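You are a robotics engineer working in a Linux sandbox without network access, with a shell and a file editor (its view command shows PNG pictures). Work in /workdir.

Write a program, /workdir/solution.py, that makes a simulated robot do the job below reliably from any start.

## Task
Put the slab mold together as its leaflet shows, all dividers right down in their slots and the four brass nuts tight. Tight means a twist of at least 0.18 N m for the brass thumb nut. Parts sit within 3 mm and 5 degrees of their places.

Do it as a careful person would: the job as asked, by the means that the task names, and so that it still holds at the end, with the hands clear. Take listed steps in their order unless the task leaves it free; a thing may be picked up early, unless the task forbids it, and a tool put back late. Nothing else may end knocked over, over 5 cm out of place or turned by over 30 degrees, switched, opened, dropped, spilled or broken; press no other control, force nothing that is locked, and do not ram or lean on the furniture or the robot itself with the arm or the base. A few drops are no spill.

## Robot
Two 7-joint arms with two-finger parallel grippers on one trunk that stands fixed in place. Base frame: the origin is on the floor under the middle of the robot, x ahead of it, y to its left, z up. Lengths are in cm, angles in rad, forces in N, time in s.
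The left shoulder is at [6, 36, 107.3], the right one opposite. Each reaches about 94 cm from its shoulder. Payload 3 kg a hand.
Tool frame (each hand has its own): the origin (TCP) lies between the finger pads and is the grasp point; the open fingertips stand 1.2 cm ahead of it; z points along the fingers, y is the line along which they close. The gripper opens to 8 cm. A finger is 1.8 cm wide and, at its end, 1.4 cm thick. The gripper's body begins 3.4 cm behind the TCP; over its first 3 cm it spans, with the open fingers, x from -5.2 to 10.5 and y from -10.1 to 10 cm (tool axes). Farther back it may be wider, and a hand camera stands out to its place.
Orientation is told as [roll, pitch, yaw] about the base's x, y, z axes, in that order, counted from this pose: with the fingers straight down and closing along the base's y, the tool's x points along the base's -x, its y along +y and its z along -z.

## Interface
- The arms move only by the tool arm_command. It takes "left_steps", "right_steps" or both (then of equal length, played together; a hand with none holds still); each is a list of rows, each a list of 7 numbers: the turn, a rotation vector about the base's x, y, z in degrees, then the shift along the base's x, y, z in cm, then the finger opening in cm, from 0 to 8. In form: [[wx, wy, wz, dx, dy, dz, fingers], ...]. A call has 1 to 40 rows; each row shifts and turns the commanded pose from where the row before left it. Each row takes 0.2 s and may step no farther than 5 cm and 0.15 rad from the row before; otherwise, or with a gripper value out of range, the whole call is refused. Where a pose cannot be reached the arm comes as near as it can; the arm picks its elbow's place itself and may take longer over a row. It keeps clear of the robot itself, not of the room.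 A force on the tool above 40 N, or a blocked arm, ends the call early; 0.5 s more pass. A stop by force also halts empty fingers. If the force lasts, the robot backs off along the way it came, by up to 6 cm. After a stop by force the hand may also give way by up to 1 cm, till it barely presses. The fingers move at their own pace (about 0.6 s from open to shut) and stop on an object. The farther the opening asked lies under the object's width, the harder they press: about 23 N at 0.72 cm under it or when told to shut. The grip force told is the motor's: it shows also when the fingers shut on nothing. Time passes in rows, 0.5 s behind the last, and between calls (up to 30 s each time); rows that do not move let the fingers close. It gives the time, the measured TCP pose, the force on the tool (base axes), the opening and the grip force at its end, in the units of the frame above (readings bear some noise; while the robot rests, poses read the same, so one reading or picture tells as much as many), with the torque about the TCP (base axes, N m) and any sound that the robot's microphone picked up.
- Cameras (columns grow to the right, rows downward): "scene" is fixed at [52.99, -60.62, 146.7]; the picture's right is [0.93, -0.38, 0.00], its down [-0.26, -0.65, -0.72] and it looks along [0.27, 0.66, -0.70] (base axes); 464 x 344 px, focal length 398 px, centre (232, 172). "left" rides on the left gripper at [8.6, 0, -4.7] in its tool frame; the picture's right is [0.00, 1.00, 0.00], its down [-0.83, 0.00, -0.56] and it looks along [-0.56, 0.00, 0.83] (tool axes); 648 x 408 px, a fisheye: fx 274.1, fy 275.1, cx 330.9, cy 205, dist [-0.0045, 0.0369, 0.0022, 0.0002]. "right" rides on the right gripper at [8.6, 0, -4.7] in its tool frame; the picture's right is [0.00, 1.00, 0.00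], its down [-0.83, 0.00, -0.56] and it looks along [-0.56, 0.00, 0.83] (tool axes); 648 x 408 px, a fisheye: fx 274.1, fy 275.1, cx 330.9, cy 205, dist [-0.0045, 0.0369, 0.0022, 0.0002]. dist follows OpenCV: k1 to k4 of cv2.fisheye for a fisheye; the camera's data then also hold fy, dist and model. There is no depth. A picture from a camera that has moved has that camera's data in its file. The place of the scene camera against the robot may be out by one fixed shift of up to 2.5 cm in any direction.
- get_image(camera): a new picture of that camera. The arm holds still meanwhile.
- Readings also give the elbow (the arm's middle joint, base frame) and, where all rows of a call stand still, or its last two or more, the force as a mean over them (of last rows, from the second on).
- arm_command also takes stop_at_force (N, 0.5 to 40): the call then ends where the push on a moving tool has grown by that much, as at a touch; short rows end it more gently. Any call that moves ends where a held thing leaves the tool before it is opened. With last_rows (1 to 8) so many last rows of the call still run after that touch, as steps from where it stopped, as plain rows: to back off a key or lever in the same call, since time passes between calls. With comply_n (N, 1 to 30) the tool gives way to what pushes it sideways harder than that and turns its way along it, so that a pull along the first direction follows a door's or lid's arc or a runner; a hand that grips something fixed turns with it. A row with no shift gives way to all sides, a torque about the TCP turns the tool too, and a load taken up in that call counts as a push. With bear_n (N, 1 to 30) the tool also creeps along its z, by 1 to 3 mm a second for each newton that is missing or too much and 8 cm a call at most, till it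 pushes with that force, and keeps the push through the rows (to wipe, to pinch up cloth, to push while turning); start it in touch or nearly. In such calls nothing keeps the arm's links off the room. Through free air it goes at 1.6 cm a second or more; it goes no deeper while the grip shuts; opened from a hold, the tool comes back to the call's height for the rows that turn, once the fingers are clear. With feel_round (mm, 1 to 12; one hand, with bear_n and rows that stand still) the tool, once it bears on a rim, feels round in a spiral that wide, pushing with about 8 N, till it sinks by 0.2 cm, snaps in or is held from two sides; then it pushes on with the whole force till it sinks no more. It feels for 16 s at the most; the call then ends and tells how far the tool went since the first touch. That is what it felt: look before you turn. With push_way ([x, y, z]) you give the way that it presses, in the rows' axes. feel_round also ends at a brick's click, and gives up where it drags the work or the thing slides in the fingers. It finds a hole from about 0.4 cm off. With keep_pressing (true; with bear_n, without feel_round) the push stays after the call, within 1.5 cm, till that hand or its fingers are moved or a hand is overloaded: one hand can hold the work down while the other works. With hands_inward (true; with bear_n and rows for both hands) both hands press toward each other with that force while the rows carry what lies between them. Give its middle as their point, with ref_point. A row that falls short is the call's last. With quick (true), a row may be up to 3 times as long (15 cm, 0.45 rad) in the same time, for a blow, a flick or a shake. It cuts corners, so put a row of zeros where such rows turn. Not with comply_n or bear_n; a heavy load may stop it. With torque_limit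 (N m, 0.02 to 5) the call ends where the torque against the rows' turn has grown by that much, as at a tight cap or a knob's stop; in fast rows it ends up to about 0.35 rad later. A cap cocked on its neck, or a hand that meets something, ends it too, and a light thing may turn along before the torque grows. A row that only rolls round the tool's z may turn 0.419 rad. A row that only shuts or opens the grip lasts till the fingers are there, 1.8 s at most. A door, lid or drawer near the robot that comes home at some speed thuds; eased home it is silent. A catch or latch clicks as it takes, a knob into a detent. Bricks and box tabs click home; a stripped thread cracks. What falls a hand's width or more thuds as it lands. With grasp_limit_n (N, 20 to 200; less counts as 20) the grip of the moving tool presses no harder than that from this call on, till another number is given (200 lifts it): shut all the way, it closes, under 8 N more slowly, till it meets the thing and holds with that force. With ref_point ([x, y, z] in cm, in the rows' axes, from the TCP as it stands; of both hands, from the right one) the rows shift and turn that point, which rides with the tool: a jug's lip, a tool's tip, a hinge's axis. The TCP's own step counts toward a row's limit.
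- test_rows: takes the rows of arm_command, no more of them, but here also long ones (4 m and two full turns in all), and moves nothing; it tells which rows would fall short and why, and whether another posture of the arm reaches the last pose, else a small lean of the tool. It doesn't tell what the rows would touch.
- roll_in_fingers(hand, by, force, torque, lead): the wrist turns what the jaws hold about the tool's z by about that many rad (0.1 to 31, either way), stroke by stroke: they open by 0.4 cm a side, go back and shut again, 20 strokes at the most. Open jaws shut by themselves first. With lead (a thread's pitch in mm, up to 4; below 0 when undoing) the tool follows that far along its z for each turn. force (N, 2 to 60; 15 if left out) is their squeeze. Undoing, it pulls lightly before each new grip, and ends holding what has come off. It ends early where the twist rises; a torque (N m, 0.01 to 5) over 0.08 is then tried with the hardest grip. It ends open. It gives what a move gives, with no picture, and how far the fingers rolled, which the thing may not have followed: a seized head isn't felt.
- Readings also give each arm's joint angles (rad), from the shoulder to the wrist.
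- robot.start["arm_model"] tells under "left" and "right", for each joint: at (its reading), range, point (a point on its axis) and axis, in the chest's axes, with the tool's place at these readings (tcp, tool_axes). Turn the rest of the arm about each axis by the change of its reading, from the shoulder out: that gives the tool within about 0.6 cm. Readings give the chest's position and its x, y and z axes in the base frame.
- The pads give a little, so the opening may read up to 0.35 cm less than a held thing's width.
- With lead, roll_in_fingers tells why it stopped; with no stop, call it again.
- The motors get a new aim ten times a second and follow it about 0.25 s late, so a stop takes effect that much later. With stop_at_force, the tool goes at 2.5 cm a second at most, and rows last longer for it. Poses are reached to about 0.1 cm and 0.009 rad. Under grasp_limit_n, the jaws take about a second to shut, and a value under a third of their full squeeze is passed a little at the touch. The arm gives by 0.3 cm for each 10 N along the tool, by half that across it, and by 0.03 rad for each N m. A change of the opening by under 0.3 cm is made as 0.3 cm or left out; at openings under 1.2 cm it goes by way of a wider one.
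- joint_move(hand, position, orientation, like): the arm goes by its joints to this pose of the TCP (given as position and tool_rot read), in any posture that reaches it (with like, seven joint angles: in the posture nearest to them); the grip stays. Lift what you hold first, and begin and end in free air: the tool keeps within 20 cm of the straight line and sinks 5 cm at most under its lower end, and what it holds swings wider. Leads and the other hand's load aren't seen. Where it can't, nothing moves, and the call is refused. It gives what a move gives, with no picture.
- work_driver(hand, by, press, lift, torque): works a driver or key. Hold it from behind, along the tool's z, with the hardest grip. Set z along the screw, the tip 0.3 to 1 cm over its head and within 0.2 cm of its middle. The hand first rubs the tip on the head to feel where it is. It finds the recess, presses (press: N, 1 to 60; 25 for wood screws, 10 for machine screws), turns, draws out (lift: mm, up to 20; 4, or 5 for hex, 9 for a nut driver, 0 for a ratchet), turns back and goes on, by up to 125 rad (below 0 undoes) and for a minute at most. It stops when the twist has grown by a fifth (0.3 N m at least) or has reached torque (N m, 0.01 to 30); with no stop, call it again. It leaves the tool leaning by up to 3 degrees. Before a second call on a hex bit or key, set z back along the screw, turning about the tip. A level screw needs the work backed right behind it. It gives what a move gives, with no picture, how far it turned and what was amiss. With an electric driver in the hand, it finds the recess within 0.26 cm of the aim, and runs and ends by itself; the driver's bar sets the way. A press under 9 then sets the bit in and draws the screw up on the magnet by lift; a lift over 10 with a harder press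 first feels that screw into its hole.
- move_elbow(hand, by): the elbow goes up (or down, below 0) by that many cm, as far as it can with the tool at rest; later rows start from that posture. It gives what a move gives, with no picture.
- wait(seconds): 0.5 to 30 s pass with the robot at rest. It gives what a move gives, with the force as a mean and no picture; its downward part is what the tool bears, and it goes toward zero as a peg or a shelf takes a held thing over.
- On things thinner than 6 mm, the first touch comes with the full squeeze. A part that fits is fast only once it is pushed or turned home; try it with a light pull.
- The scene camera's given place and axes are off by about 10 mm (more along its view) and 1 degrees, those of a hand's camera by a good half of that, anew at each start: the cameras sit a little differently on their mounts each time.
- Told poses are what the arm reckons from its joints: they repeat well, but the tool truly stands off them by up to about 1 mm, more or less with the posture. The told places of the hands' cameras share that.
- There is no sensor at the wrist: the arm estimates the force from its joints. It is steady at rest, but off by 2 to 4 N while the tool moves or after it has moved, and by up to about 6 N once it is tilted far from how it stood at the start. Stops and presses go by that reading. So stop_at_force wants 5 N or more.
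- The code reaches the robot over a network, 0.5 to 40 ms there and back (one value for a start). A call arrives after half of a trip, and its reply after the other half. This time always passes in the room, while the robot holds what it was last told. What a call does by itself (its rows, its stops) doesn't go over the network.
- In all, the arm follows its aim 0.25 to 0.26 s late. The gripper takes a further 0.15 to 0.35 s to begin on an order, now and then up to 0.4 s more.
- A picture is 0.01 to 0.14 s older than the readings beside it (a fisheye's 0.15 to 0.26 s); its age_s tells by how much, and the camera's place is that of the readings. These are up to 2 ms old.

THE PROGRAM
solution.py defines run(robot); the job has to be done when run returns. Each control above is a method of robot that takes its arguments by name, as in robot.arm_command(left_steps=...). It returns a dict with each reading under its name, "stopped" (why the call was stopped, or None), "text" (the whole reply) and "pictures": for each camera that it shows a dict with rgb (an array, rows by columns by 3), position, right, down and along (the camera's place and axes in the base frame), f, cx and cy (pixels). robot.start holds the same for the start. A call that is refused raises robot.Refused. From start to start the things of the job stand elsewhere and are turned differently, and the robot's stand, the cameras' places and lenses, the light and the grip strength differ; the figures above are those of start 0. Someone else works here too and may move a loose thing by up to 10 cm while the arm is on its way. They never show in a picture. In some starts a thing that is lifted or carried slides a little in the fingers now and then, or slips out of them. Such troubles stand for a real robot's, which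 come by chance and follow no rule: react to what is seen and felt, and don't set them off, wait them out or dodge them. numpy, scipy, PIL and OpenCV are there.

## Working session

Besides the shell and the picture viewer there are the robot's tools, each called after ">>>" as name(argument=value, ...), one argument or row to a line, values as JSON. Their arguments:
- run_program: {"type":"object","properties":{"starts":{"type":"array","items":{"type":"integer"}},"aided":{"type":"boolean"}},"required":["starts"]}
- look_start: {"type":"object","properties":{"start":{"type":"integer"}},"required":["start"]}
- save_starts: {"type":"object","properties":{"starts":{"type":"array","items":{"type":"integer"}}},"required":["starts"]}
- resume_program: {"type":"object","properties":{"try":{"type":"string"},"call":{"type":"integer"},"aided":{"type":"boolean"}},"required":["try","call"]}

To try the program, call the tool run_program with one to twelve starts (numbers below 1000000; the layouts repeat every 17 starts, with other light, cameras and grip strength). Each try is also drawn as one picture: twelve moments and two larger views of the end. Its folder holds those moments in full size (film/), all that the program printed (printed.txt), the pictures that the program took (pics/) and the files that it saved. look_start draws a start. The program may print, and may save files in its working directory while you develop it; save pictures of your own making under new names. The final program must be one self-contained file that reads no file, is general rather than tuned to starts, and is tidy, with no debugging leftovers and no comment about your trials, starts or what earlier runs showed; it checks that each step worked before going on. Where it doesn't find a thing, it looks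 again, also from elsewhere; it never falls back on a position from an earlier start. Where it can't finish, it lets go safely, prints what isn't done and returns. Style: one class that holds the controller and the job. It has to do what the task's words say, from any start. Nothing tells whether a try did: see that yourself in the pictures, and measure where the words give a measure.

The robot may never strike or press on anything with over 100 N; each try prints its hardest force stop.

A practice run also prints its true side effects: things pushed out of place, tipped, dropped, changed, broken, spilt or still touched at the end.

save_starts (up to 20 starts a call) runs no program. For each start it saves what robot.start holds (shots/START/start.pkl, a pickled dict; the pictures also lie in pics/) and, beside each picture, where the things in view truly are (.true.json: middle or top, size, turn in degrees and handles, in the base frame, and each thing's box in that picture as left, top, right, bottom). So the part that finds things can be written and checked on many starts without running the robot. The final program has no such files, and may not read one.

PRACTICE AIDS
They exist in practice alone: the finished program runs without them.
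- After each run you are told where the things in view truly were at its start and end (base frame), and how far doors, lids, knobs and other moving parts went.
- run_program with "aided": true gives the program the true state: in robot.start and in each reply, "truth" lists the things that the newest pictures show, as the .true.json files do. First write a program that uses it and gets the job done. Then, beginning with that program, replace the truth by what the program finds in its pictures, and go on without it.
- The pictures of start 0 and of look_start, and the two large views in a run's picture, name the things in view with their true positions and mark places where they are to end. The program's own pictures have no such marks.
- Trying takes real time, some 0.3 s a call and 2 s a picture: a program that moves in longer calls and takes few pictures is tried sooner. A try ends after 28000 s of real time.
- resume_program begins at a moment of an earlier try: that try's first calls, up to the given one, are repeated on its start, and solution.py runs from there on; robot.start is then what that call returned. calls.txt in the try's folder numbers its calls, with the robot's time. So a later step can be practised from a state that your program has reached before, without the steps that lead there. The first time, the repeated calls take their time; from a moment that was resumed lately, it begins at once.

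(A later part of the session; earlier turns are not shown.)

```bash
cd /workdir && cat src/d_move.py src/e_job.py
```

```text
    # ------------------------------------------------------------------ moving

    def wrist_middle(self, hand, frame):
        """The yaw at which the wrist stands in the middle of its range, for a tool at this place."""
        x, y, _ = frame[:3, 3] - self.shoulder[hand]
        return np.arctan2(y, x) - .8 * SIDE[hand]

    def attitude(self, hand, frame):
        """A tool pose as place, tilt and yaw, with the yaw counted the way round that the wrist can go."""
        axis = np.cross((0, 0, 1), -frame[:3, 2])
        tilt = axis * np.arccos(min(1, -frame[2, 2])) / max(norm(axis), 1e-9)
        middle = self.wrist_middle(hand, frame)
        yaw = heading(pose(turn=-tilt) @ frame @ DOWN)
        return np.r_[frame[:3, 3], tilt, middle + (yaw - middle + np.pi) % (2 * np.pi) - np.pi]

    def spare_reach(self, hand, frame):
        """By how much the arm could stretch farther at this tool pose."""
        x, y, z = apply(inv(frame), self.shoulder[hand])
        return ARM - np.hypot(np.hypot(x, y) - WRIST_OFFSET, z + WRIST)

    def follow(self, hand, poses, opening=None, **options):
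        """Moves through tool poses, one a row; tells whether the move ran to its end."""
        self.opening[hand] = self.opening[hand] if opening is None else opening
        rows = [np.r_[np.degrees(twist(after @ inv(before))[3:]), (after - before)[:3, 3], self.opening[hand]].tolist()
                for before, after in zip([self.aim[hand]] + poses, poses)]
        for first in range(0, len(rows), 40):
            self.reading = self.robot.arm_command(**{hand + '_steps': rows[first:first + 40]}, **options)
            if self.reading['stopped']:
                break
        arrived = not self.reading['stopped'] and norm((self.tool_pose(hand) - poses[-1])[:3, 3]) < .8
        self.aim[hand] = poses[-1] if arrived else self.tool_pose(hand)
        return arrived

    def move(self, hand, goal, opening=None, step=3.5, **options):
        start, end = self.attitude(hand, self.aim[hand]), self.attitude(hand, goal)
        way = end - start
        count = int(max(norm(way[:3]) / step, (norm(way[3:6]) + abs(way[6])) / .14)) + 1
        between = np.linspace(start, end, count + 1)[1:]
        return self.follow(hand, [pose(a[:3], a[3:6]) @ level(0, 0, 0, a[6]) @ DOWN for a in between], opening, **options)

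    def grip(self, hand, opening):
        self.follow(hand, [self.aim[hand]] * 7, opening)
        return self.reading[hand + '_grip_width']

    def rise(self, hand, height=TRAVEL):
        missing = self.table + height - self.aim[hand][2, 3]
        return missing < .05 or (self.move(hand, raised(self.aim[hand], min(missing, 1.5)), step=.5)
                                 and self.move(hand, raised(self.aim[hand], max(missing - 1.5, 0)), step=1.5))

    def travel(self, hand, goal, opening=None):
        """Goes to a pose over the top of everything; larger turns are made near the robot, where there is room."""
        self.park(*(other for other in SIDE if other != hand))
        self.parked.discard(hand)
        self.rise(hand)
        start, over = self.aim[hand], raised(goal, max(0, self.table + TRAVEL - goal[2, 3]))
        stops = [over, goal]
        if norm(twist(inv(start) @ goal)[3:]) > .3:
            out = (start[:2, 3] + goal[:2, 3]) / 2 - self.shoulder[hand][:2]
            middle = np.r_[self.shoulder[hand][:2] + out * np.clip(norm(out), 58, 69) / norm(out),
                           max(start[2, 3], over[2, 3])]
            stops = [pose(middle - frame[:3, 3]) @ frame for frame in (start, goal)] + stops
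        return all(self.move(hand, stop, opening) for stop in stops if not np.allclose(stop, self.aim[hand]))

    def park(self, *hands):
        """Takes hands out of the way, to their own side, and gives the arms their natural posture again."""
        for hand in set(hands) - self.parked:
            self.rise(hand)
            self.reading = self.robot.joint_move(hand=hand, position=[62, 46 * SIDE[hand], self.table + 24],
                                                 orientation=[0, 0, 0], like=[0, .2, 0, 2.1, 0, .8, 0])
            self.aim[hand] = tool((62, 46 * SIDE[hand], self.table + 24), 0)
            self.parked.add(hand)

    # ------------------------------------------------------------------ planning

    def obstacles(self, *left_out):
        """Points on everything that stands about, but for the things left out and those in a hand."""
        points = [self.clutter]
        for thing in self.things:
            if not isinstance(thing.carrier, str) and all(thing is not other for other in left_out):
                points.append(apply(self.where(thing), thing.shape.points[::3]))
        return np.vstack(points)

    def pose_cost(self, hand, frame, opening, obstacles):
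        """How awkward a tool pose is for the reach, the wrist and the room around the gripper."""
        spare = self.spare_reach(hand, frame)
        turned = abs(self.attitude(hand, frame)[6] - self.wrist_middle(hand, frame))
        if spare < .8 or turned > 2.7:
            return np.inf
        boxes, local = gripper_boxes(opening), apply(inv(frame), obstacles)
        lowest = frame[2, 3] + (boxes * frame[2, :3]).min(1).sum(1).min()
        room = box_distance(local[(abs(local) < (12, 12, 14)).all(1)], boxes).min(initial=9)
        if room < .1 or lowest < self.table + .05:
            return np.inf
        return .4 * max(0, 3.5 - spare) ** 2 + .2 * turned + 4 * max(0, turned - 2.3) + 6 * max(0, .9 - room) ** 2

    @staticmethod
    def grasps(kind):
        """The ways (cost, tool pose in the part's frame, skew) to take a part. A skewed grip turns it into line."""
        offsets = {'long': (0, 2, -2, 3.7, -3.7, 5.5, -5.5, 7.5, -7.5), 'short': (0, 2, -2, 4, -4)}.get(kind, (0,))
        yaws = np.arange(0, 2 * np.pi, np.pi / 12 if kind == 'nut' else np.pi)
        skews = [0.] + [.25, -.25, .5, -.5, .75, -.75] * (kind in ('long', 'short'))
        for offset, yaw, lean, skew in product(offsets, yaws, np.radians(np.arange(-20, 41, 5)), skews):
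            low = .2 + .87 * np.cos(lean) + .9 * abs(np.sin(lean))
            height = {'long': 2.8, 'short': 2.8, 'nut': low}.get(kind, 4.8)
            grasp = tool((offset, 0, height), yaw, lean) @ pose((0, 0, -.3))
            yield .5 * abs(offset) + 3 * abs(lean) + 20 * abs(skew), grasp, skew

    @staticmethod
    def grip_pose(frame, grasp, skew):
        return frame @ pose(grasp[:3, 3]) @ pose(turn=(0, 0, skew)) @ pose(-grasp[:3, 3]) @ grasp

    @staticmethod
    def clear_opening(part, skew=0.):
        """An opening that goes round the part with some room."""
        return np.ptp(part.shape.bounds[:, 1]) + 1.2 + 4 * abs(skew)

    def plan(self, part, goals, upright=False):
        """The cheapest way to take a part and set it at one of the goals (cost, pose), or None."""
        here, others, best = self.where(part), self.obstacles(part), Record(cost=np.inf)
        outline, place_costs = part.shape.points[::3], {}
        around = np.vstack([others, apply(here, outline)])
        for (cost, grasp, skew), hand in product(sorted(self.grasps(part.kind), key=lambda way: way[0]), SIDE):
            if cost >= best.cost or (upright and grasp[2, 2] > -.9999):
                continue
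            opening = self.clear_opening(part, skew)
            cost += self.pose_cost(hand, self.grip_pose(here, grasp, skew), opening, around)
            for k, (extra, goal) in enumerate(goals):
                key = hand, k, grasp.tobytes()
                if cost + extra < best.cost and key not in place_costs:
                    place_costs[key] = self.pose_cost(hand, goal @ grasp, self.clear_opening(part), others)
                if cost + extra + place_costs.get(key, np.inf) < best.cost:
                    best = Record(cost=cost + extra + place_costs[key], part=part, hand=hand, grasp=grasp, skew=skew,
                                  goal=goal, index=k)
        return best if np.isfinite(best.cost) else None

    def resting_places(self, part, avoid=()):
        """Free places (cost, pose) to set a part down within easy reach, clear of the base poses to avoid."""
        here, others, places = self.where(part), self.obstacles(part), []
        for x, y, yaw in product(np.arange(60, 83, 2.), np.arange(*AREA[2:], 2.),
                                 (0.,) if part.kind == 'nut' else np.arange(4) * np.pi / 4):
            frame = level(x, y, self.table, yaw)
            ends = apply(frame, part.shape.bounds)
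            spare = max(self.spare_reach(hand, tool((x, y, self.table + 3), 0)) for hand in SIDE)
            if spare > 4 and all(cv2.pointPolygonTest(self.ground, end[:2].tolist(), False) >= 0 for end in ends):
                room = box_distance(apply(inv(frame), others), part.shape.bounds[None]).min()
                if room > 1.5 and not self.in_way(part, frame, [self.where(self.base), *avoid]):
                    places.append((.1 * norm((frame - here)[:2, 3]) + max(0, 4 - room), frame))
        places = sorted(places, key=lambda place: place[0])[:12]
        if part.kind == 'short' and avoid:
            taken = [other.link.frame[1, 3] for other in self.things if other.carrier is self.base]
            places += [(-3, self.where(self.base) @ pose((0, y, PLATE))) for y in (-2, 2)
                       if all(abs(y - other) > 2.5 for other in taken)]
        return [(cost, frame @ pose(turn=(0, 0, turn))) for cost, frame in places for turn in (0, np.pi)]

    def in_way(self, thing, frame, base_poses):
        """Whether a thing at this pose would touch the base at one of these poses."""
        points = apply(frame, thing.shape.points[::3])
        return any(box_distance(apply(inv(base), points), self.base.shape.bounds[None]).min() < 1 for base in base_poses)

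    # ------------------------------------------------------------------ keeping track

    def sweep(self, xs, ys):
        """Pictures from straight above the crossings of these lines, each by the hand of its side."""
        views = []
        for hand, side in sorted(SIDE.items(), reverse=True):
            own = [y for y in ys if side * (y - 6) > -3]
            for k, x in enumerate(xs):
                for y in own[::-side * (-1) ** k]:
                    frame = tool((x, y, self.table + 20), 0)
                    frame = tool(frame[:3, 3], self.wrist_middle(hand, frame) - 2.2 * side, .5)
                    if self.spare_reach(hand, frame) > 2 and self.travel(hand, frame, 8.):
                        views += self.look(hand)
        return views

    def survey(self):
        """Finds the base, calibrates the cameras on it, then finds the parts and whatever else stands about."""
        views = self.sweep((63, 80), (-26, -15, -4, 7, 20, 32, 44, 56))
        self.base = self.thing('base', self.find_base(views))
        self.things = [self.base]
        x, y, _ = self.base.link.frame[:3, 3]
        for hand, side in SIDE.items():
            for back, yaw, lean in ((6, -1.57, 0), (8, 0, -.35), (12, 0, .17), (8, 1.05, 0)):
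                frame = tool((x - back, np.clip(y + 5 * side, *sorted((0, 36 * side))), self.table + 17), yaw * side, lean)
                if self.spare_reach(hand, frame) > 1.5 and self.travel(hand, frame):
                    views += self.look(hand)
        self.calibrate(views)
        self.find_parts(views)
        self.find_parts(views)
        self.map_clutter(views)
        feet = np.vstack([apply(self.where(thing), thing.shape.points)[:, :2] for thing in self.things])
        self.ground = cv2.convexHull(np.float32(feet))

    def search(self, lost=()):
        """Looks over the table anew, from places that change each time, for things that are not where they were."""
        self.searches += 1
        shift = (0, 4, -4)[self.searches % 3]
        views = self.sweep((63 + abs(shift), 80 + shift), np.arange(-26, 57, 11.5) + shift)
        for thing in lost:
            self.forget(thing)
        self.render(views)
        for thing in [thing for thing in self.things if thing.carrier is None and thing is not self.base]:
            if self.coloured(self.nearest_views(views, self.where(thing)[:3, 3], 6), thing)[0] < .6:
                self.forget(thing)
        self.find_parts(views)

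    def measure(self, views, parts, searches=(8, 4, 2)):
        """Fits the parts, the base and what sits on it to new pictures. A part that doesn't match keeps its pose."""
        things = parts + [thing for thing in self.things if all(thing is not part for part in parts)
                          and (thing is self.base or thing.slot is not None)]
        before = [thing.link.frame for thing in things]
        self.fit(views, things, searches)
        for thing, frame in zip(things, before):
            thing.matches = thing.match > .4 and thing.shown > 15
            if not thing.matches:
                thing.link.frame = frame
        return all(part.matches for part in parts)

    def steer(self, view, frame):
        """The pose to tell the arm for the tool to be truly at this pose, by the error seen in a picture."""
        return frame @ inv(view.arms[view.hand][1].frame)

    def rest(self, part, carrier, frame, spread):
        part.carrier = carrier
        part.link = link(frame if carrier is None else inv(self.where(carrier)) @ frame, spread)

    # ------------------------------------------------------------------ taking and setting down

    def approach(self, plan):
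        """Puts the open fingers round the part, looking at it on the way; False if it isn't as it was."""
        part, hand = plan.part, plan.hand
        planned = self.grip_pose(self.where(part), plan.grasp, plan.skew)
        over = raised(planned, self.table + TRAVEL - 3.5 - planned[2, 3])
        if not self.travel(hand, over, self.clear_opening(part, plan.skew)):
            return False
        for searches in ((12, 6, 3, 2), (5, 2)):
            view, = self.look(hand)
            if not self.measure([view], [part], searches) or self.coloured([view], part)[0] < .55:
                self.search([part])
                return False
            frame = self.steer(view, self.grip_pose(self.where(part), plan.grasp, plan.skew))
            if norm((frame - planned)[:3, 3]) > 1:
                return False
            if not (self.move(hand, raised(frame, max(0, self.aim[hand][2, 3] - frame[2, 3])))
                    and self.move(hand, frame, step=.5, stop_at_force=10)):
                return False
        return True

    def pick(self, plan):
        """Takes the part and lifts it; True once the camera sees it in the fingers."""
        part, hand = plan.part, plan.hand
        if not self.approach(plan):
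            return False
        width = self.grip(hand, 0.)
        if abs(width + .15 - np.ptp(part.shape.bounds[:, 1])) < .4:
            part.carrier, part.slot, part.link = hand, None, link(inv(plan.grasp), IN_HAND)
            if self.rise(hand) and self.holds(hand, part):
                return True
        self.give_up(hand, part)
        return False

    def holds(self, hand, part):
        """Measures how the part sits in the fingers now; False if it is gone."""
        self.view, = self.look(hand)
        return self.measure([self.view], [part])

    def give_up(self, hand, part):
        self.forget(part)
        self.grip(hand, self.clear_opening(part))
        self.search()

    def hold_at(self, hand, part, frame):
        """The tool pose that brings the held part to this pose."""
        return self.steer(self.view, frame @ inv(part.link.frame))

    def release(self, hand, part, carrier, spread):
        frame = self.tool_pose(hand) @ self.view.arms[hand][1].frame @ part.link.frame
        self.grip(hand, self.clear_opening(part))
        self.rest(part, carrier, frame, spread)
        self.rise(hand)

    def set_down(self, plan):
        """Stands the held part at the plan's goal, on the table or on the base."""
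        part, hand = plan.part, plan.hand
        if not (self.travel(hand, self.hold_at(hand, part, raised(plan.goal, 5))) and self.holds(hand, part)):
            return self.give_up(hand, part)
        self.move(hand, self.hold_at(hand, part, raised(plan.goal, 1)), step=.5, stop_at_force=10)
        self.move(hand, self.hold_at(hand, part, raised(plan.goal, -.08)), step=.15, stop_at_force=8)
        carrier = self.base if plan.goal[2, 3] > self.table + 1 else None
        self.release(hand, part, carrier, ON_TABLE)
        self.rest(part, carrier, plan.goal, ON_TABLE)

    # ------------------------------------------------------------------ fitting parts into the mold

    def slots(self, kind):
        """Where parts of a kind belong, in the base's frame, the ones nearer to the robot first."""
        frames = {'long': [level(0, s * STUD_Y, PLATE, (1 - s) * np.pi / 2) for s in (1, -1)],
                  'short': [level(s * SHORT_X, 0, PLATE, -s * np.pi / 2) for s in (1, -1)],
                  'blue': [level(0, s * BLUE_Y, PLATE) for s in (1, -1)],
                  'yellow': [level(x, 0, PLATE, np.pi / 2) for x in YELLOW_X],
                  'nut': [level(a * STUD_X, b * STUD_Y, PLATE + WALL) for a in (1, -1) for b in (1, -1)]}[kind]
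        return sorted(frames, key=lambda frame: round((self.where(self.base) @ frame)[0, 3]))

    def seat(self, part, slot):
        """The part's pose in its slot, shifted to where the grooves that take its ends have come to stand."""
        taker = {'short': 'long', 'blue': 'short', 'yellow': 'long'}.get(part.kind)
        walls, ends = [thing for thing in self.things if thing.kind == taker and thing.slot is not None], []
        for end in apply(slot, part.shape.bounds * (1, 0, 0)) if walls else ():
            wall = min(walls, key=lambda wall: norm(wall.slot[:3, 3] - end))
            ends.append(apply(wall.link.frame @ inv(wall.slot), end + (0, 0, WALL))[:2])
        if ends:
            slot = level(*np.mean(ends, 0), PLATE, np.arctan2(*(ends[1] - ends[0])[::-1]))
        return self.where(self.base) @ slot

    def miss(self, hand, part, frame):
        """How far the ends of the held part's foot are off this pose: sideways and up."""
        ends = part.shape.bounds * (.92, 0, 0)
        off = apply(self.where(part, self.view), ends) - apply(frame, ends)
        return norm(off[:, :2], axis=1).max(), off[:, 2]

    def line_up(self, hand, part, slot, height):
        """Brings the held part exactly over its seat, so much above it; False if it is lost."""
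        for attempt in range(5):
            if not self.holds(hand, part):
                return False
            goal = raised(self.seat(part, slot), height)
            aside, up = self.miss(hand, part, goal)
            if aside < .04 + .01 * attempt and abs(up).max() < .2:
                break
            self.move(hand, self.hold_at(hand, part, goal), step=.5, stop_at_force=10)
        return True

    def insert(self, hand, part, slot):
        """Lowers the held wall or divider into its slot."""
        entry = STUD_TOP - PLATE if part.kind == 'long' else WALL
        for attempt in range(5):
            if not self.line_up(hand, part, slot, entry + .5):
                return False
            for height in (entry - .5, entry - 2.5, -.05):
                self.move(hand, raised(self.aim[hand], self.hold_at(hand, part, raised(self.seat(part, slot), height))[2, 3] - self.aim[hand][2, 3]), step=.2, stop_at_force=8)
                if not self.holds(hand, part):
                    return False
                if self.miss(hand, part, raised(self.seat(part, slot), height))[1].max() > .25:
                    break
            else:
                return True
            self.move(hand, self.hold_at(hand, part, raised(self.seat(part, slot), entry + .5)), step=.4)
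        return False

    def install(self, kind, slot):
        """Fills one slot."""
        turns = {'blue': 2, 'yellow': 2, 'nut': 8}.get(kind, 1)
        variants = [slot @ pose(turn=(0, 0, 2 * np.pi * k / turns)) for k in range(turns)]
        for _ in range(12):
            loose = [thing for thing in self.things if thing.kind == kind and thing.slot is None]
            if not loose:
                self.search()
                continue
            goals = [(0, self.where(self.base) @ variant) for variant in variants]
            plans = [plan for part in loose if (plan := self.plan(part, goals, kind == 'nut'))]
            if not plans:
                self.shift(loose)
                continue
            plan = min(plans, key=lambda plan: plan.cost)
            part, hand, variant = plan.part, plan.hand, variants[plan.index]
            if not self.pick(plan):
                continue
            over = self.hold_at(hand, part, raised(plan.goal, 2.6 if kind == 'nut' else 6.5))
            if self.travel(hand, over) and (self.screw_on if kind == 'nut' else self.insert)(hand, part, variant):
                self.release(hand, part, self.base, IN_MOLD)
                part.slot = variant
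                return
            raise RuntimeError('insert failed')
        raise RuntimeError(f'a {NAME[kind]} could not be put in')

    def shift(self, parts, avoid=()):
        """Moves the handiest of these parts to a free place within easy reach."""
        plans = [plan for part in parts if (plan := self.plan(part, self.resting_places(part, avoid)))]
        if not plans:
            raise RuntimeError(f'a {NAME[parts[0].kind]} is out of reach')
        plan = min(plans, key=lambda plan: plan.cost)
        if self.pick(plan):
            self.set_down(plan)

    def screw_on(self, hand, part, slot):
        raise RuntimeError('no screwing yet')

    # ------------------------------------------------------------------ moving the base

    def lane(self, goal):
        start = self.where(self.base)
        return [pose(share * (goal - start)[:3, 3]) @ start for share in np.linspace(0, 1, 6)[1:]]

    def working_place(self):
        """A pose of the base, drawn toward the robot, at which the hand nearer to the nuts reaches all studs."""
        nuts = [self.where(thing)[1, 3] for thing in self.things if thing.kind == 'nut']
        hand, places = 'left' if sum(nuts) >= 0 else 'right', []
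        for x, y in product(np.arange(0, 15.1, .5), range(-8, 9, 2)):
            frame = pose((-x, y, 0)) @ self.where(self.base)
            spare = min(self.spare_reach(hand, tool((frame @ slot)[:3, 3], 0)) for slot in self.slots('nut'))
            blocking = sum({'short': 1, 'nut': 2, 'long': 4}.get(thing.kind, 30) for thing in self.blocking(frame))
            places.append((.1 * x + .5 * abs(y) + 8 * max(0, 1.8 - spare) + blocking, frame))
        return min(places, key=lambda place: place[0])[1]

    def blocking(self, goal):
        lane = self.lane(goal)
        return [thing for thing in self.things if thing.carrier is None and thing is not self.base
                and self.in_way(thing, self.where(thing), lane)]

    def slide_base(self, goal):
        """Clears the way, takes the mold by its nearer long wall and slides it to the goal."""
        for _ in range(12):
            if norm((self.where(self.base) - goal)[:2, 3]) < .6:
                return
            if parts := [thing for thing in self.blocking(goal) if thing.kind != 'holder']:
                self.shift(parts, self.lane(goal))
                continue
            wall = min((thing for thing in self.things if thing.kind == 'long' and thing.slot is not None),
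                       key=lambda wall: self.where(wall)[0, 3])
            plan = self.plan(wall, [(0, goal @ wall.link.frame)])
            if plan is None:
                break
            if self.approach(plan):
                self.grip(plan.hand, 0.)
                carried = inv(self.aim[plan.hand]) @ self.where(self.base)
                self.move(plan.hand, goal @ inv(carried), step=.6)
                self.base.link.frame = level(*(self.tool_pose(plan.hand) @ carried)[:2, 3], self.table, heading(goal))
                self.grip(plan.hand, self.clear_opening(wall))
                self.rise(plan.hand)
                self.measure(self.look(plan.hand), [self.base], (12, 6, 3, 2))
        raise RuntimeError('the base could not be slid to its place')

    # ------------------------------------------------------------------ the job

    def steps(self):
        near, far = self.slots('long')
        home = self.where(self.base)
        yield 'the first long wall', lambda: self.install('long', near)
        yield 'drawing the base within reach', lambda: self.slide_base(self.working_place())
        yield 'the second long wall', lambda: self.install('long', far)
        for kind in ('short', 'blue', 'yellow', 'nut'):
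            for number, slot in enumerate(self.slots(kind), 1):
                yield f'{NAME[kind]} {number}', lambda kind=kind, slot=slot: self.install(kind, slot)
        yield 'putting the mold back', lambda: self.slide_base(home)
```

```bash
cd /workdir && cat dev/build.py dev/tail.py dev/off.py dev/t_find.py dev/t_plan.py dev/mont.py; ls runs v | head -80
```

```text
"""build.py [key=value ...]: solution.py = src + dev tail; 'final' builds the clean program"""
import sys,glob,os
src=''.join(open(f).read() for f in sorted(glob.glob('/workdir/src/[a-y]_*.py')))
open('/workdir/dev/sol.py','w').write(src)
if sys.argv[1:]==['final']: out=src+open('/workdir/src/z_run.py').read()
else:
    cfg={}
    for a in sys.argv[1:]:
        k,v=a.split('='); cfg[k]=int(v) if v.lstrip('-').isdigit() else v
    if 'resume' in cfg:
        r,k=cfg['resume'].split(':'); cfg['resume']=f'/workdir/runs/{r}/ck{k}.pkl'
        import pickle; print('resume try',r,'call',pickle.load(open(cfg['resume'],'rb'))['_call'])
    extra=open(cfg['extra']).read() if 'extra' in cfg else ''
    out=src+open('/workdir/dev/tail.py').read().replace('#CFG#',repr(cfg)).replace('#EXTRA#',extra)
compile(out,'solution.py','exec'); open('/workdir/solution.py','w').write(out)


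# ---- development tail (never part of the final program)
import pickle, time, traceback, os, functools
CFG = #CFG#
np.set_printoptions(precision=2, suppress=True, linewidth=200)
LOG = open('log.txt', 'w')
class Proxy:
    def __init__(s, r): s.r, s.start, s.n, s.t, s.pic = r, r.start, 0, 0, 0; s.Refused = r.Refused; s.rec = []
    def __getattr__(s, name):
        def call(**k):
            s.n += 1
            try: r = getattr(s.r, name)(**k)
            except s.Refused as e: log('REFUSED', name, e); raise
            s.t = r.get('time', s.t)
            if name == 'get_image': s.pic = s.n
            if r.get('stopped'): log('STOP', name, r['stopped'])
            if name in ('roll_in_fingers',) or r.get('stopped') or 'sound' in r.get('text', '') or 'short' in r.get('text', ''):
                log('TEXT', ' | '.join(l for l in r['text'].split('\n') if not any(w in l for w in ('joint angles', 'elbow', 'chest', 'time:')))[:900])
            return r
        return call
PX = None
def log(*a):
    LOG.write('%d %.0fs %s\n' % (PX.n, PX.t, ' '.join(str(x) for x in a))); LOG.flush()
def tw(T): return (twist(T) * [1, 1, 1, 57.3, 57.3, 57.3]).round(2)
def wrap(name, show):
    f = getattr(MoldBuilder, name)
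    def g(self, *a, **k):
        r = f(self, *a, **k)
        try: show(self, r, *a, **k)
        except Exception as e: log('logfail', name, repr(e))
        return r
    setattr(MoldBuilder, name, g)
def s_fit(m, ms, views, things, searches=None):
    m._ms = ms
def s_measure(m, r, views, parts, searches=None):
    out = []
    for p in parts:
        rel = tw(p.link.frame if not isinstance(p.carrier, str) else p.link.frame @ getattr(m, '_grasp', np.eye(4)))
        out.append('%s[%s] m%.2f n%d %s' % (p.kind, p.carrier if isinstance(p.carrier, str) else 'T' if p.carrier is None else 'B', p.match, p.shown, rel))
    bad = [t.kind + '%.2f/%d' % (t.match, t.shown) for t in m.things if hasattr(t, 'matches') and not t.matches and (t is m.base or t.slot is not None) and t.shown > 15]
    log('  measure', r, *out, 'base m%.2f n%d' % (m.base.match, m.base.shown), m.base.link.frame[:3, 3], bad or '')
    if CFG.get('draw', 1):
        os.makedirs('fit', exist_ok=True)
        for v in views:
            im = cv2.resize(np.uint8(v.image.clip(0, 255)), None, fx=2, fy=2, interpolation=cv2.INTER_CUBIC)
            for e in m._ms:
                if e.view is v:
                    for u, x, w in zip(e.found - e.across * e.miss[:, None], e.miss, e.weight):
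                        cv2.circle(im, tuple(int(c) for c in (u + .5) * 2), 1, (0, 0, 255) if w < .2 else (0, 255, 0) if abs(x) < 1 else (255, 0, 0), -1)
            cv2.imwrite('fit/%d_%s.jpg' % (PX.pic, v.hand), im[:, :, ::-1])
def s_approach(m, r, plan):
    m._grasp = plan.grasp
    log('approach', r, plan.part.kind, plan.hand, 'cost %.1f' % plan.cost, 'off %.1f lean %.0f skew %.2f' % (plan.grasp[0, 3], np.degrees(np.arcsin(plan.grasp[2, 0])), plan.skew), m.where(plan.part)[:3, 3])
wrap('fit', s_fit); wrap('measure', s_measure); wrap('approach', s_approach)
wrap('miss', lambda m, r, hand, part, frame: log('  miss %.3f' % r[0], r[1], 'h %.2f' % (frame[2, 3] - m.table), 'F', m.reading[hand + '_ft_force'], 'M', m.reading[hand + '_moment']))
wrap('grip', lambda m, r, hand, opening: log('grip', hand, '%.1f' % opening, r, m.reading[hand + '_gripper_force']))
wrap('follow', lambda m, r, hand, poses, *a, **k: r or log('NOT ARRIVED', hand, poses[-1][:3, 3], m.reading[hand + '_position'], m.reading[hand + '_joint angles'], m.reading[hand + '_ft_force']))
wrap('find_parts', lambda m, r, v: log('found', 'missing', m.missing(), ' '.join('%s(%.0f,%.0f)%.0f' % (t.kind[0], *m.where(t)[:2, 3], 100 * t.match) for t in m.things if t.carrier is None)))
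wrap('search', lambda m, r, *a: log('SEARCH done'))
#EXTRA#
def dump(m, name):
    d = {k: v for k, v in m.__dict__.items() if k not in ('robot', 'reading', 'view', '_ms')}
    pickle.dump(d, open(name, 'wb'))
def run(robot):
    global PX
    PX = Proxy(robot); t0 = time.time(); first = 0; name = 'survey'
    try:
        if CFG.get('resume'):
            m = MoldBuilder.__new__(MoldBuilder); m.__dict__.update(pickle.load(open(CFG['resume'], 'rb')))
            m.robot, m.reading, m.view, first, PX.n = PX, robot.start, None, m._step, m._call
            m.shapes = mold_shapes()
            for t in m.things: t.shape = m.shapes[t.kind]
        else:
            m = MoldBuilder(PX); m.survey(); m._home = m.where(m.base)
        keep = m.base.link.frame; m.base.link.frame = m._home; steps = list(m.steps()); m.base.link.frame = keep
        for k, (name, step) in enumerate(steps):
            if k < first: continue
            m._step, m._call = k, PX.n; dump(m, 'ck%d.pkl' % k); log('=== STEP', k, name)
            if k == CFG.get('stop'): break
            step()
        else: name = 'ALL DONE'
        if CFG.get('then'): globals()[CFG['then']](m)
    except Exception as e:
        log('FAILED', traceback.format_exc()); name += ' ' + repr(e)
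    log('end', name); print(name, 'real %.0f' % (time.time() - t0))
"""offline helpers: load the solution's class and feed it recorded views"""
import sys,glob,pickle,time,json
import numpy as np, cv2
sys.path.insert(0,'/workdir/dev')
np.set_printoptions(precision=2,suppress=True,linewidth=160)
src=''.join(open(f).read() for f in sorted(glob.glob('/workdir/src/[a-y]_*.py')))
open('/workdir/dev/sol.py','w').write(src)
from sol import *
import sol
from lay import layout
class Fake:
    def __init__(s,start): s.start=pickle.load(open(f'/workdir/shots/{start}/start.pkl','rb'))
    def wait(s,seconds): return s.d['read']
    def get_image(s,camera): return {'pictures':{camera:s.d['pic']}}
def survey(start):
    r=Fake(start); m=MoldBuilder(r); V=[]
    for d in pickle.load(open(f'/workdir/runs/007_start{start}/D.pkl','rb')): r.d=d; V+=m.look(d['hand'])
    return m,V
def draw(view,measured,sc=2):
    im=cv2.resize(np.uint8(view.image.clip(0,255)),None,fx=sc,fy=sc,interpolation=cv2.INTER_CUBIC)
    for e in measured:
        if e.view is view:
            for u,r,w in zip(e.found-e.across*e.miss[:,None],e.miss,e.weight):
                x,y=np.int32((u+.5)*sc)
                if 0<=x<im.shape[1] and 0<=y<im.shape[0]: im[y,x]=(0,0,255) if w<.2 else (0,255,0) if abs(r)<1 else (255,0,0)
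    return im
def save(im,name='a'): cv2.imwrite(f'/workdir/v/{name}.png',im[:,:,::-1] if im.ndim==3 else im)
STARTS=[0,1,3,4,6,8,9,10,12,13,14,16]
import sys; sys.path.insert(0,'/workdir/dev')
from off import *
ims=[]
KIND={'long mold wall':'long','short mold wall':'short','long divider':'blue','cross divider':'yellow','brass thumb nut':'nut','divider holder':'holder'}
for s in map(int,sys.argv[1:]):
    m,V=survey(s); t=time.time()
    m.base=m.thing('base',m.find_base(V)); m.things=[m.base]; m.calibrate(V)
    rej=[]; fg=m.forget; m.forget=lambda b:(rej.append((b.kind,b.link.frame[:2,3].round(1).tolist(),'%.2f %.2f'%(b.match,b.colour))),fg(b))
    m.find_parts(V); m.map_clutter(V); L=layout(s); out=[]
    for th in m.things[1:]:
        F=th.link.frame; c=min((x for x in L if KIND.get(x['name'])==th.kind),key=lambda x:norm(np.array(x['centre'][:2])-F[:2,3]),default=dict(centre=F[:2,3],yaw=0))
        per=360 if th.kind in('long','short') else 180; dy=0 if th.kind in('nut','holder') else (np.degrees(heading(F))-c['yaw']+per/2)%per-per/2
        e=norm(np.array(c['centre'][:2])-F[:2,3])
        out.append('%s%.0f/%.0f%s%s'%(th.kind[0],th.match*100,th.colour*100,'FLIP' if abs(dy)>90 else '',' ERR%s%s'%(F[:2,3].round(0),(F[:2,3]-c['centre'][:2]).round(2)) if e>.22 or abs((dy+90)%180-90)>1.5 else ''))
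    print(s,m.missing(),' '.join(out),rej,len(m.clutter),'%.0fs'%(time.time()-t))
    if s in(0,8):
        W=m.nearest_views(V,m.things[-1].link.frame[:3,3],2); ms=m.fit(W,[t for t in m.things if t.kind in('holder','blue','yellow')],(2,))
        c=[project(w.lens,apply(inv(m.camera(w)),m.things[-1].link.frame[:3,3]+[0,0,3])).astype(int).clip((130,110),(518,298))*2 for w in W]
        save(np.hstack([draw(w,ms)[k[1]-220:k[1]+220,k[0]-260:k[0]+260] for w,k in zip(W,c)]),f'b{s}')
    H=np.zeros((50,104)); 
    for p in m.clutter: H[int(p[0]-54),int(p[1]+38)]=max(H[int(p[0]-54),int(p[1]+38)],p[2]-74)
    save(cv2.applyColorMap(np.uint8(np.sqrt(H/14)[::-1,::-1].clip(0,1)*255),cv2.COLORMAP_TURBO)[:,:,::-1],f'h{s}')
    pickle.dump((m.things,m.clutter,m.table,m.mount),open(f'/workdir/dev/w{s}.pkl','wb'))
import sys; sys.path.insert(0,'/workdir/dev')
from off import *
for s in map(int,sys.argv[1:] or STARTS):
    m=MoldBuilder(Fake(s)); m.things,m.clutter,m.table,m.mount=pickle.load(open(f'/workdir/dev/w{s}.pkl','rb')); m.base=m.things[0]
    m.ground=cv2.convexHull(np.float32(np.vstack([apply(m.where(t),t.shape.points)[:,:2] for t in m.things])))
    out=[]; t0=time.time()
    def desc(p): return '%s%s%.0f'%(p.part.kind[0],p.hand[0].upper(),p.cost)+''.join(' %s%.0f'%(n,v) for n,v in (('o',p.grasp[0,3]),('l',np.degrees(np.arcsin(p.grasp[2,0]))),('s',p.skew*57)) if abs(v)>.6).replace(' ','_')
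    def pick(p): out.append(desc(p)); m.p=p; return True
    def set_down(p):
        c=m.base if p.goal[2,3]>m.table+1 else None; m.rest(p.part,c,p.goal,ON_TABLE); out[-1]+='>B' if c else '>(%.0f,%.0f)'%tuple(p.goal[:2,3])
    m.pick=pick; m.set_down=set_down; m.hold_at=lambda *a:None; m.travel=lambda *a:True; m.insert=m.screw_on=lambda *a:True
    m.release=lambda h,part,c,sp:m.rest(part,c,m.p.goal,sp)
    def nosearch(*a): raise RuntimeError('search')
    m.search=nosearch
    sb=m.slide_base
    def slide(goal):
        def appr(p): out.append('DRAG'+desc(p)+'>(%.1f,%.1f)'%tuple(goal[:2,3])); m.base.link.frame=goal; return False
        m.approach=appr; sb(goal)
    m.slide_base=slide
    for name,step in list(m.steps()):
        try: step()
        except RuntimeError as e: out.append('FAIL '+str(e))
    print(s,' '.join(out),'%.0fs'%(time.time()-t0))
import sys
from PIL import Image, ImageDraw
out=sys.argv[1]; cols=int(sys.argv[2]); sc=float(sys.argv[3]); fs=sys.argv[4:]
ims=[Image.open(f).convert('RGB') for f in fs]
ims=[i.resize((int(i.width*sc),int(i.height*sc)),Image.LANCZOS) for i in ims]
w=max(i.width for i in ims); h=max(i.height for i in ims)
W=Image.new('RGB',(w*cols,h*((len(ims)+cols-1)//cols)))
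for j,i in enumerate(ims):
    ImageDraw.Draw(i).text((3,3),fs[j].split('/')[-1],fill=(255,255,0)); W.paste(i,((j%cols)*w,(j//cols)*h))
W.save(out)
runs:
002_start3
003_start0
004_start0
005_start0
006_start0
007_start0
007_start1
007_start10
007_start12
007_start13
007_start14
007_start16
007_start3
007_start4
007_start6
007_start8
007_start9

v:
a.png
b.png
b0.png
b8.png
h0.png
h1.png
h10.png
h12.png
h13.png
h14.png
h16.png
h3.png
h4.png
h6.png
h8.png
h9.png
lay.png
m0.png
m1.png
```

View /workdir/start0/pics/000_scene.png

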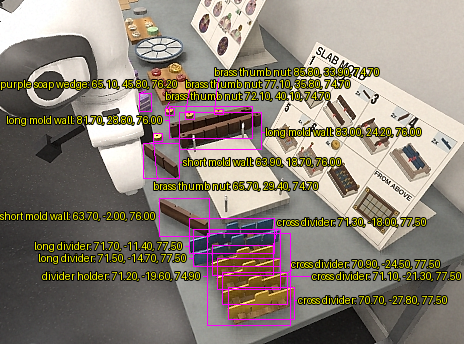

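View /workdir/v/lay.png

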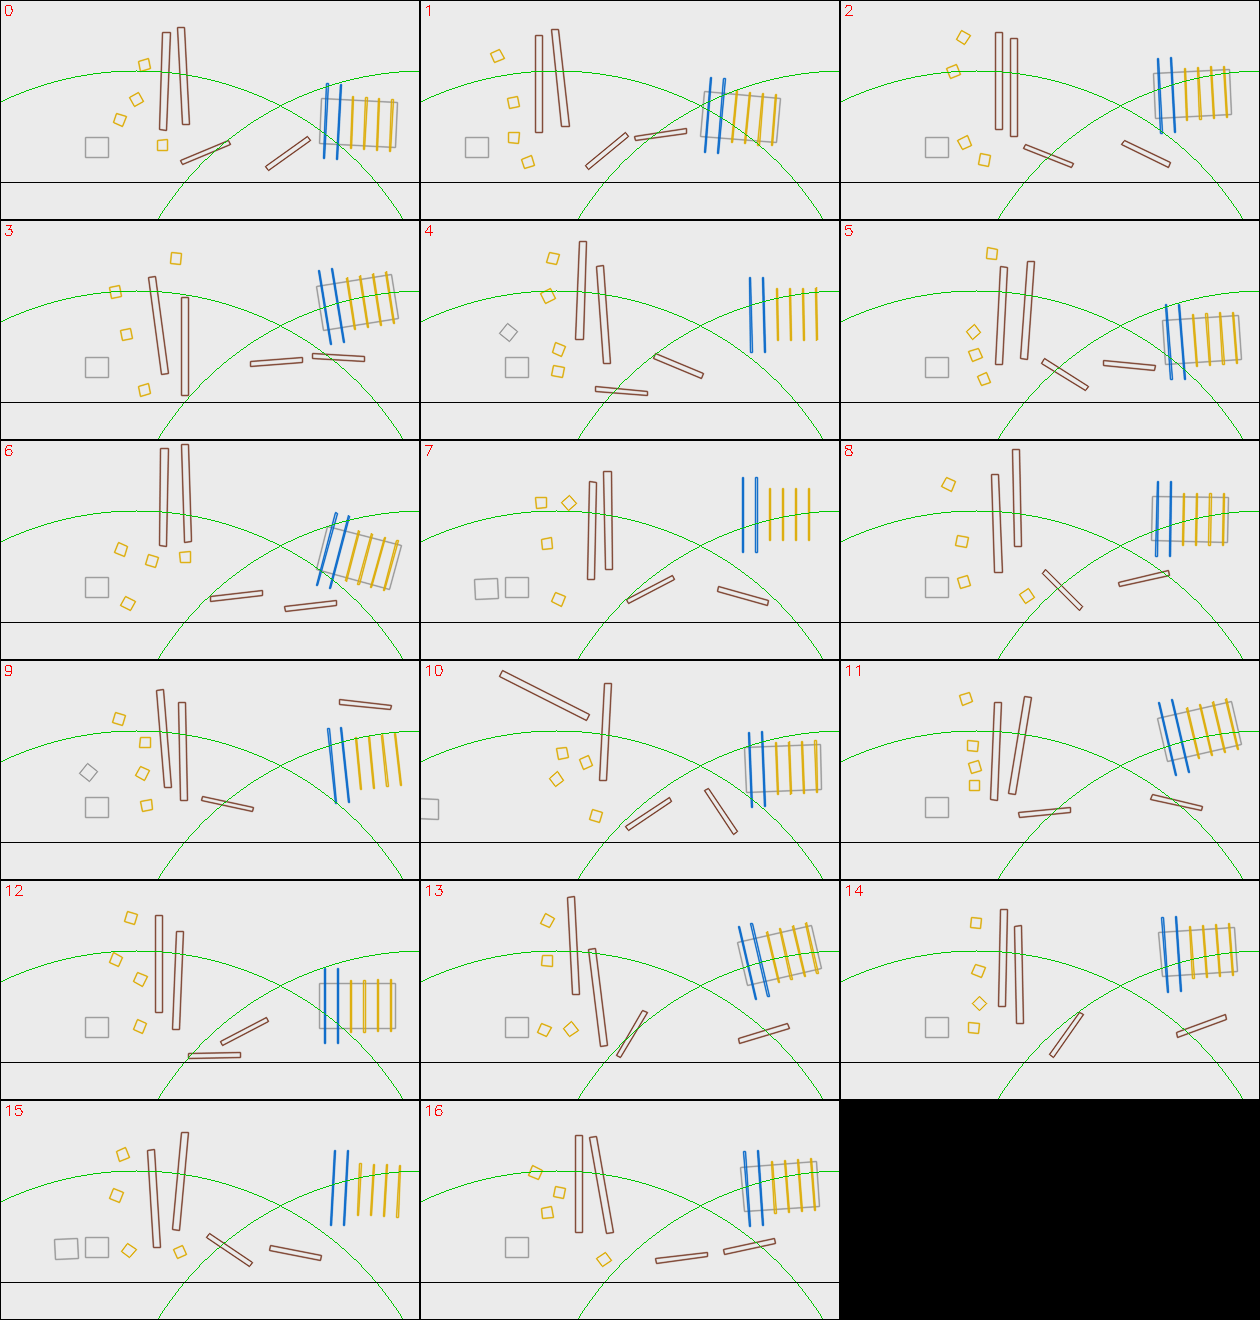

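```bash
cd /workdir && python3 dev/build.py stop=11 && echo ok
```

```text
ok
```

>>> run_program(
  starts=[0],
)

```text
start 0: the program ran to its end; ended at 414 s after 331 calls; force stops 0; side effects: slab side0 is still touched; picture: runs/008_start0/film.png
truly, at the start (base frame, cm): long mold wall middle [83.0, 24.2, 76.0], turned 3.0 degrees; short mold wall middle [63.7, -2.0, 76.0], turned 125.0 degrees; long divider middle [71.7, -11.4, 77.5], turned -3.0 degrees; long mold wall middle [81.7, 28.8, 76.0], turned -2.0 degrees; short mold wall middle [63.9, 18.7, 76.0], turned -67.0 degrees; long divider middle [71.5, -14.7, 77.5], turned -3.0 degrees; cross divider middle [71.3, -18.0, 77.5], turned -3.0 degrees; cross divider middle [71.1, -21.3, 77.5], turned -3.0 degrees; cross divider middle [70.9, -24.5, 77.5], turned -3.0 degrees; cross divider middle [70.7, -27.8, 77.5], turned -3.0 degrees; brass thumb nut middle [72.1, 40.1, 74.7], turned 162.0 degrees; brass thumb nut middle [65.7, 29.4, 74.7], turned 2.0 degrees; brass thumb nut middle [77.1, 35.8, 74.7], turned -150.0 degrees; brass thumb nut middle [85.8, 33.9, 74.7], turned 105.0 degrees; divider holder middle [71.2, -19.6, 74.9], turned -93.0 degrees; purple soap wedge middle [65.1, 45.8, 76.2], turned -179.0 degrees
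truly, at the end (base frame, cm): long mold wall middle [73.2, 6.7, 83.7], turned -89.0 degrees; short mold wall middle [68.5, 6.9, 78.2], turned 90.0 degrees; long divider middle [71.7, -11.4, 77.5], turned -3.0 degrees; long mold wall middle [59.5, 6.9, 78.2], turned 90.0 degrees; short mold wall middle [64.6, 6.7, 78.2], turned -90.0 degrees; long divider middle [71.5, -14.7, 77.5], turned -3.0 degrees; cross divider middle [71.3, -18.0, 77.5], turned -3.0 degrees; cross divider middle [71.1, -21.3, 77.5], turned -3.0 degrees; cross divider middle [70.9, -24.5, 77.5], turned -3.0 degrees; cross divider middle [70.7, -27.8, 77.5], turned -3.0 degrees; brass thumb nut middle [72.1, 40.1, 74.7], turned 162.0 degrees; brass thumb nut middle [65.7, 29.4, 74.7], turned 2.0 degrees; slab mold base middle [66.4, 6.8, 77.7], turned -90.0 degrees; divider holder middle [71.2, -19.6, 74.9], turned -93.0 degrees; slab mold leaflet middle [105.1, -3.3, 87.3], turned -79.0 degrees
the second long wall RuntimeError('insert failed') real 380
```

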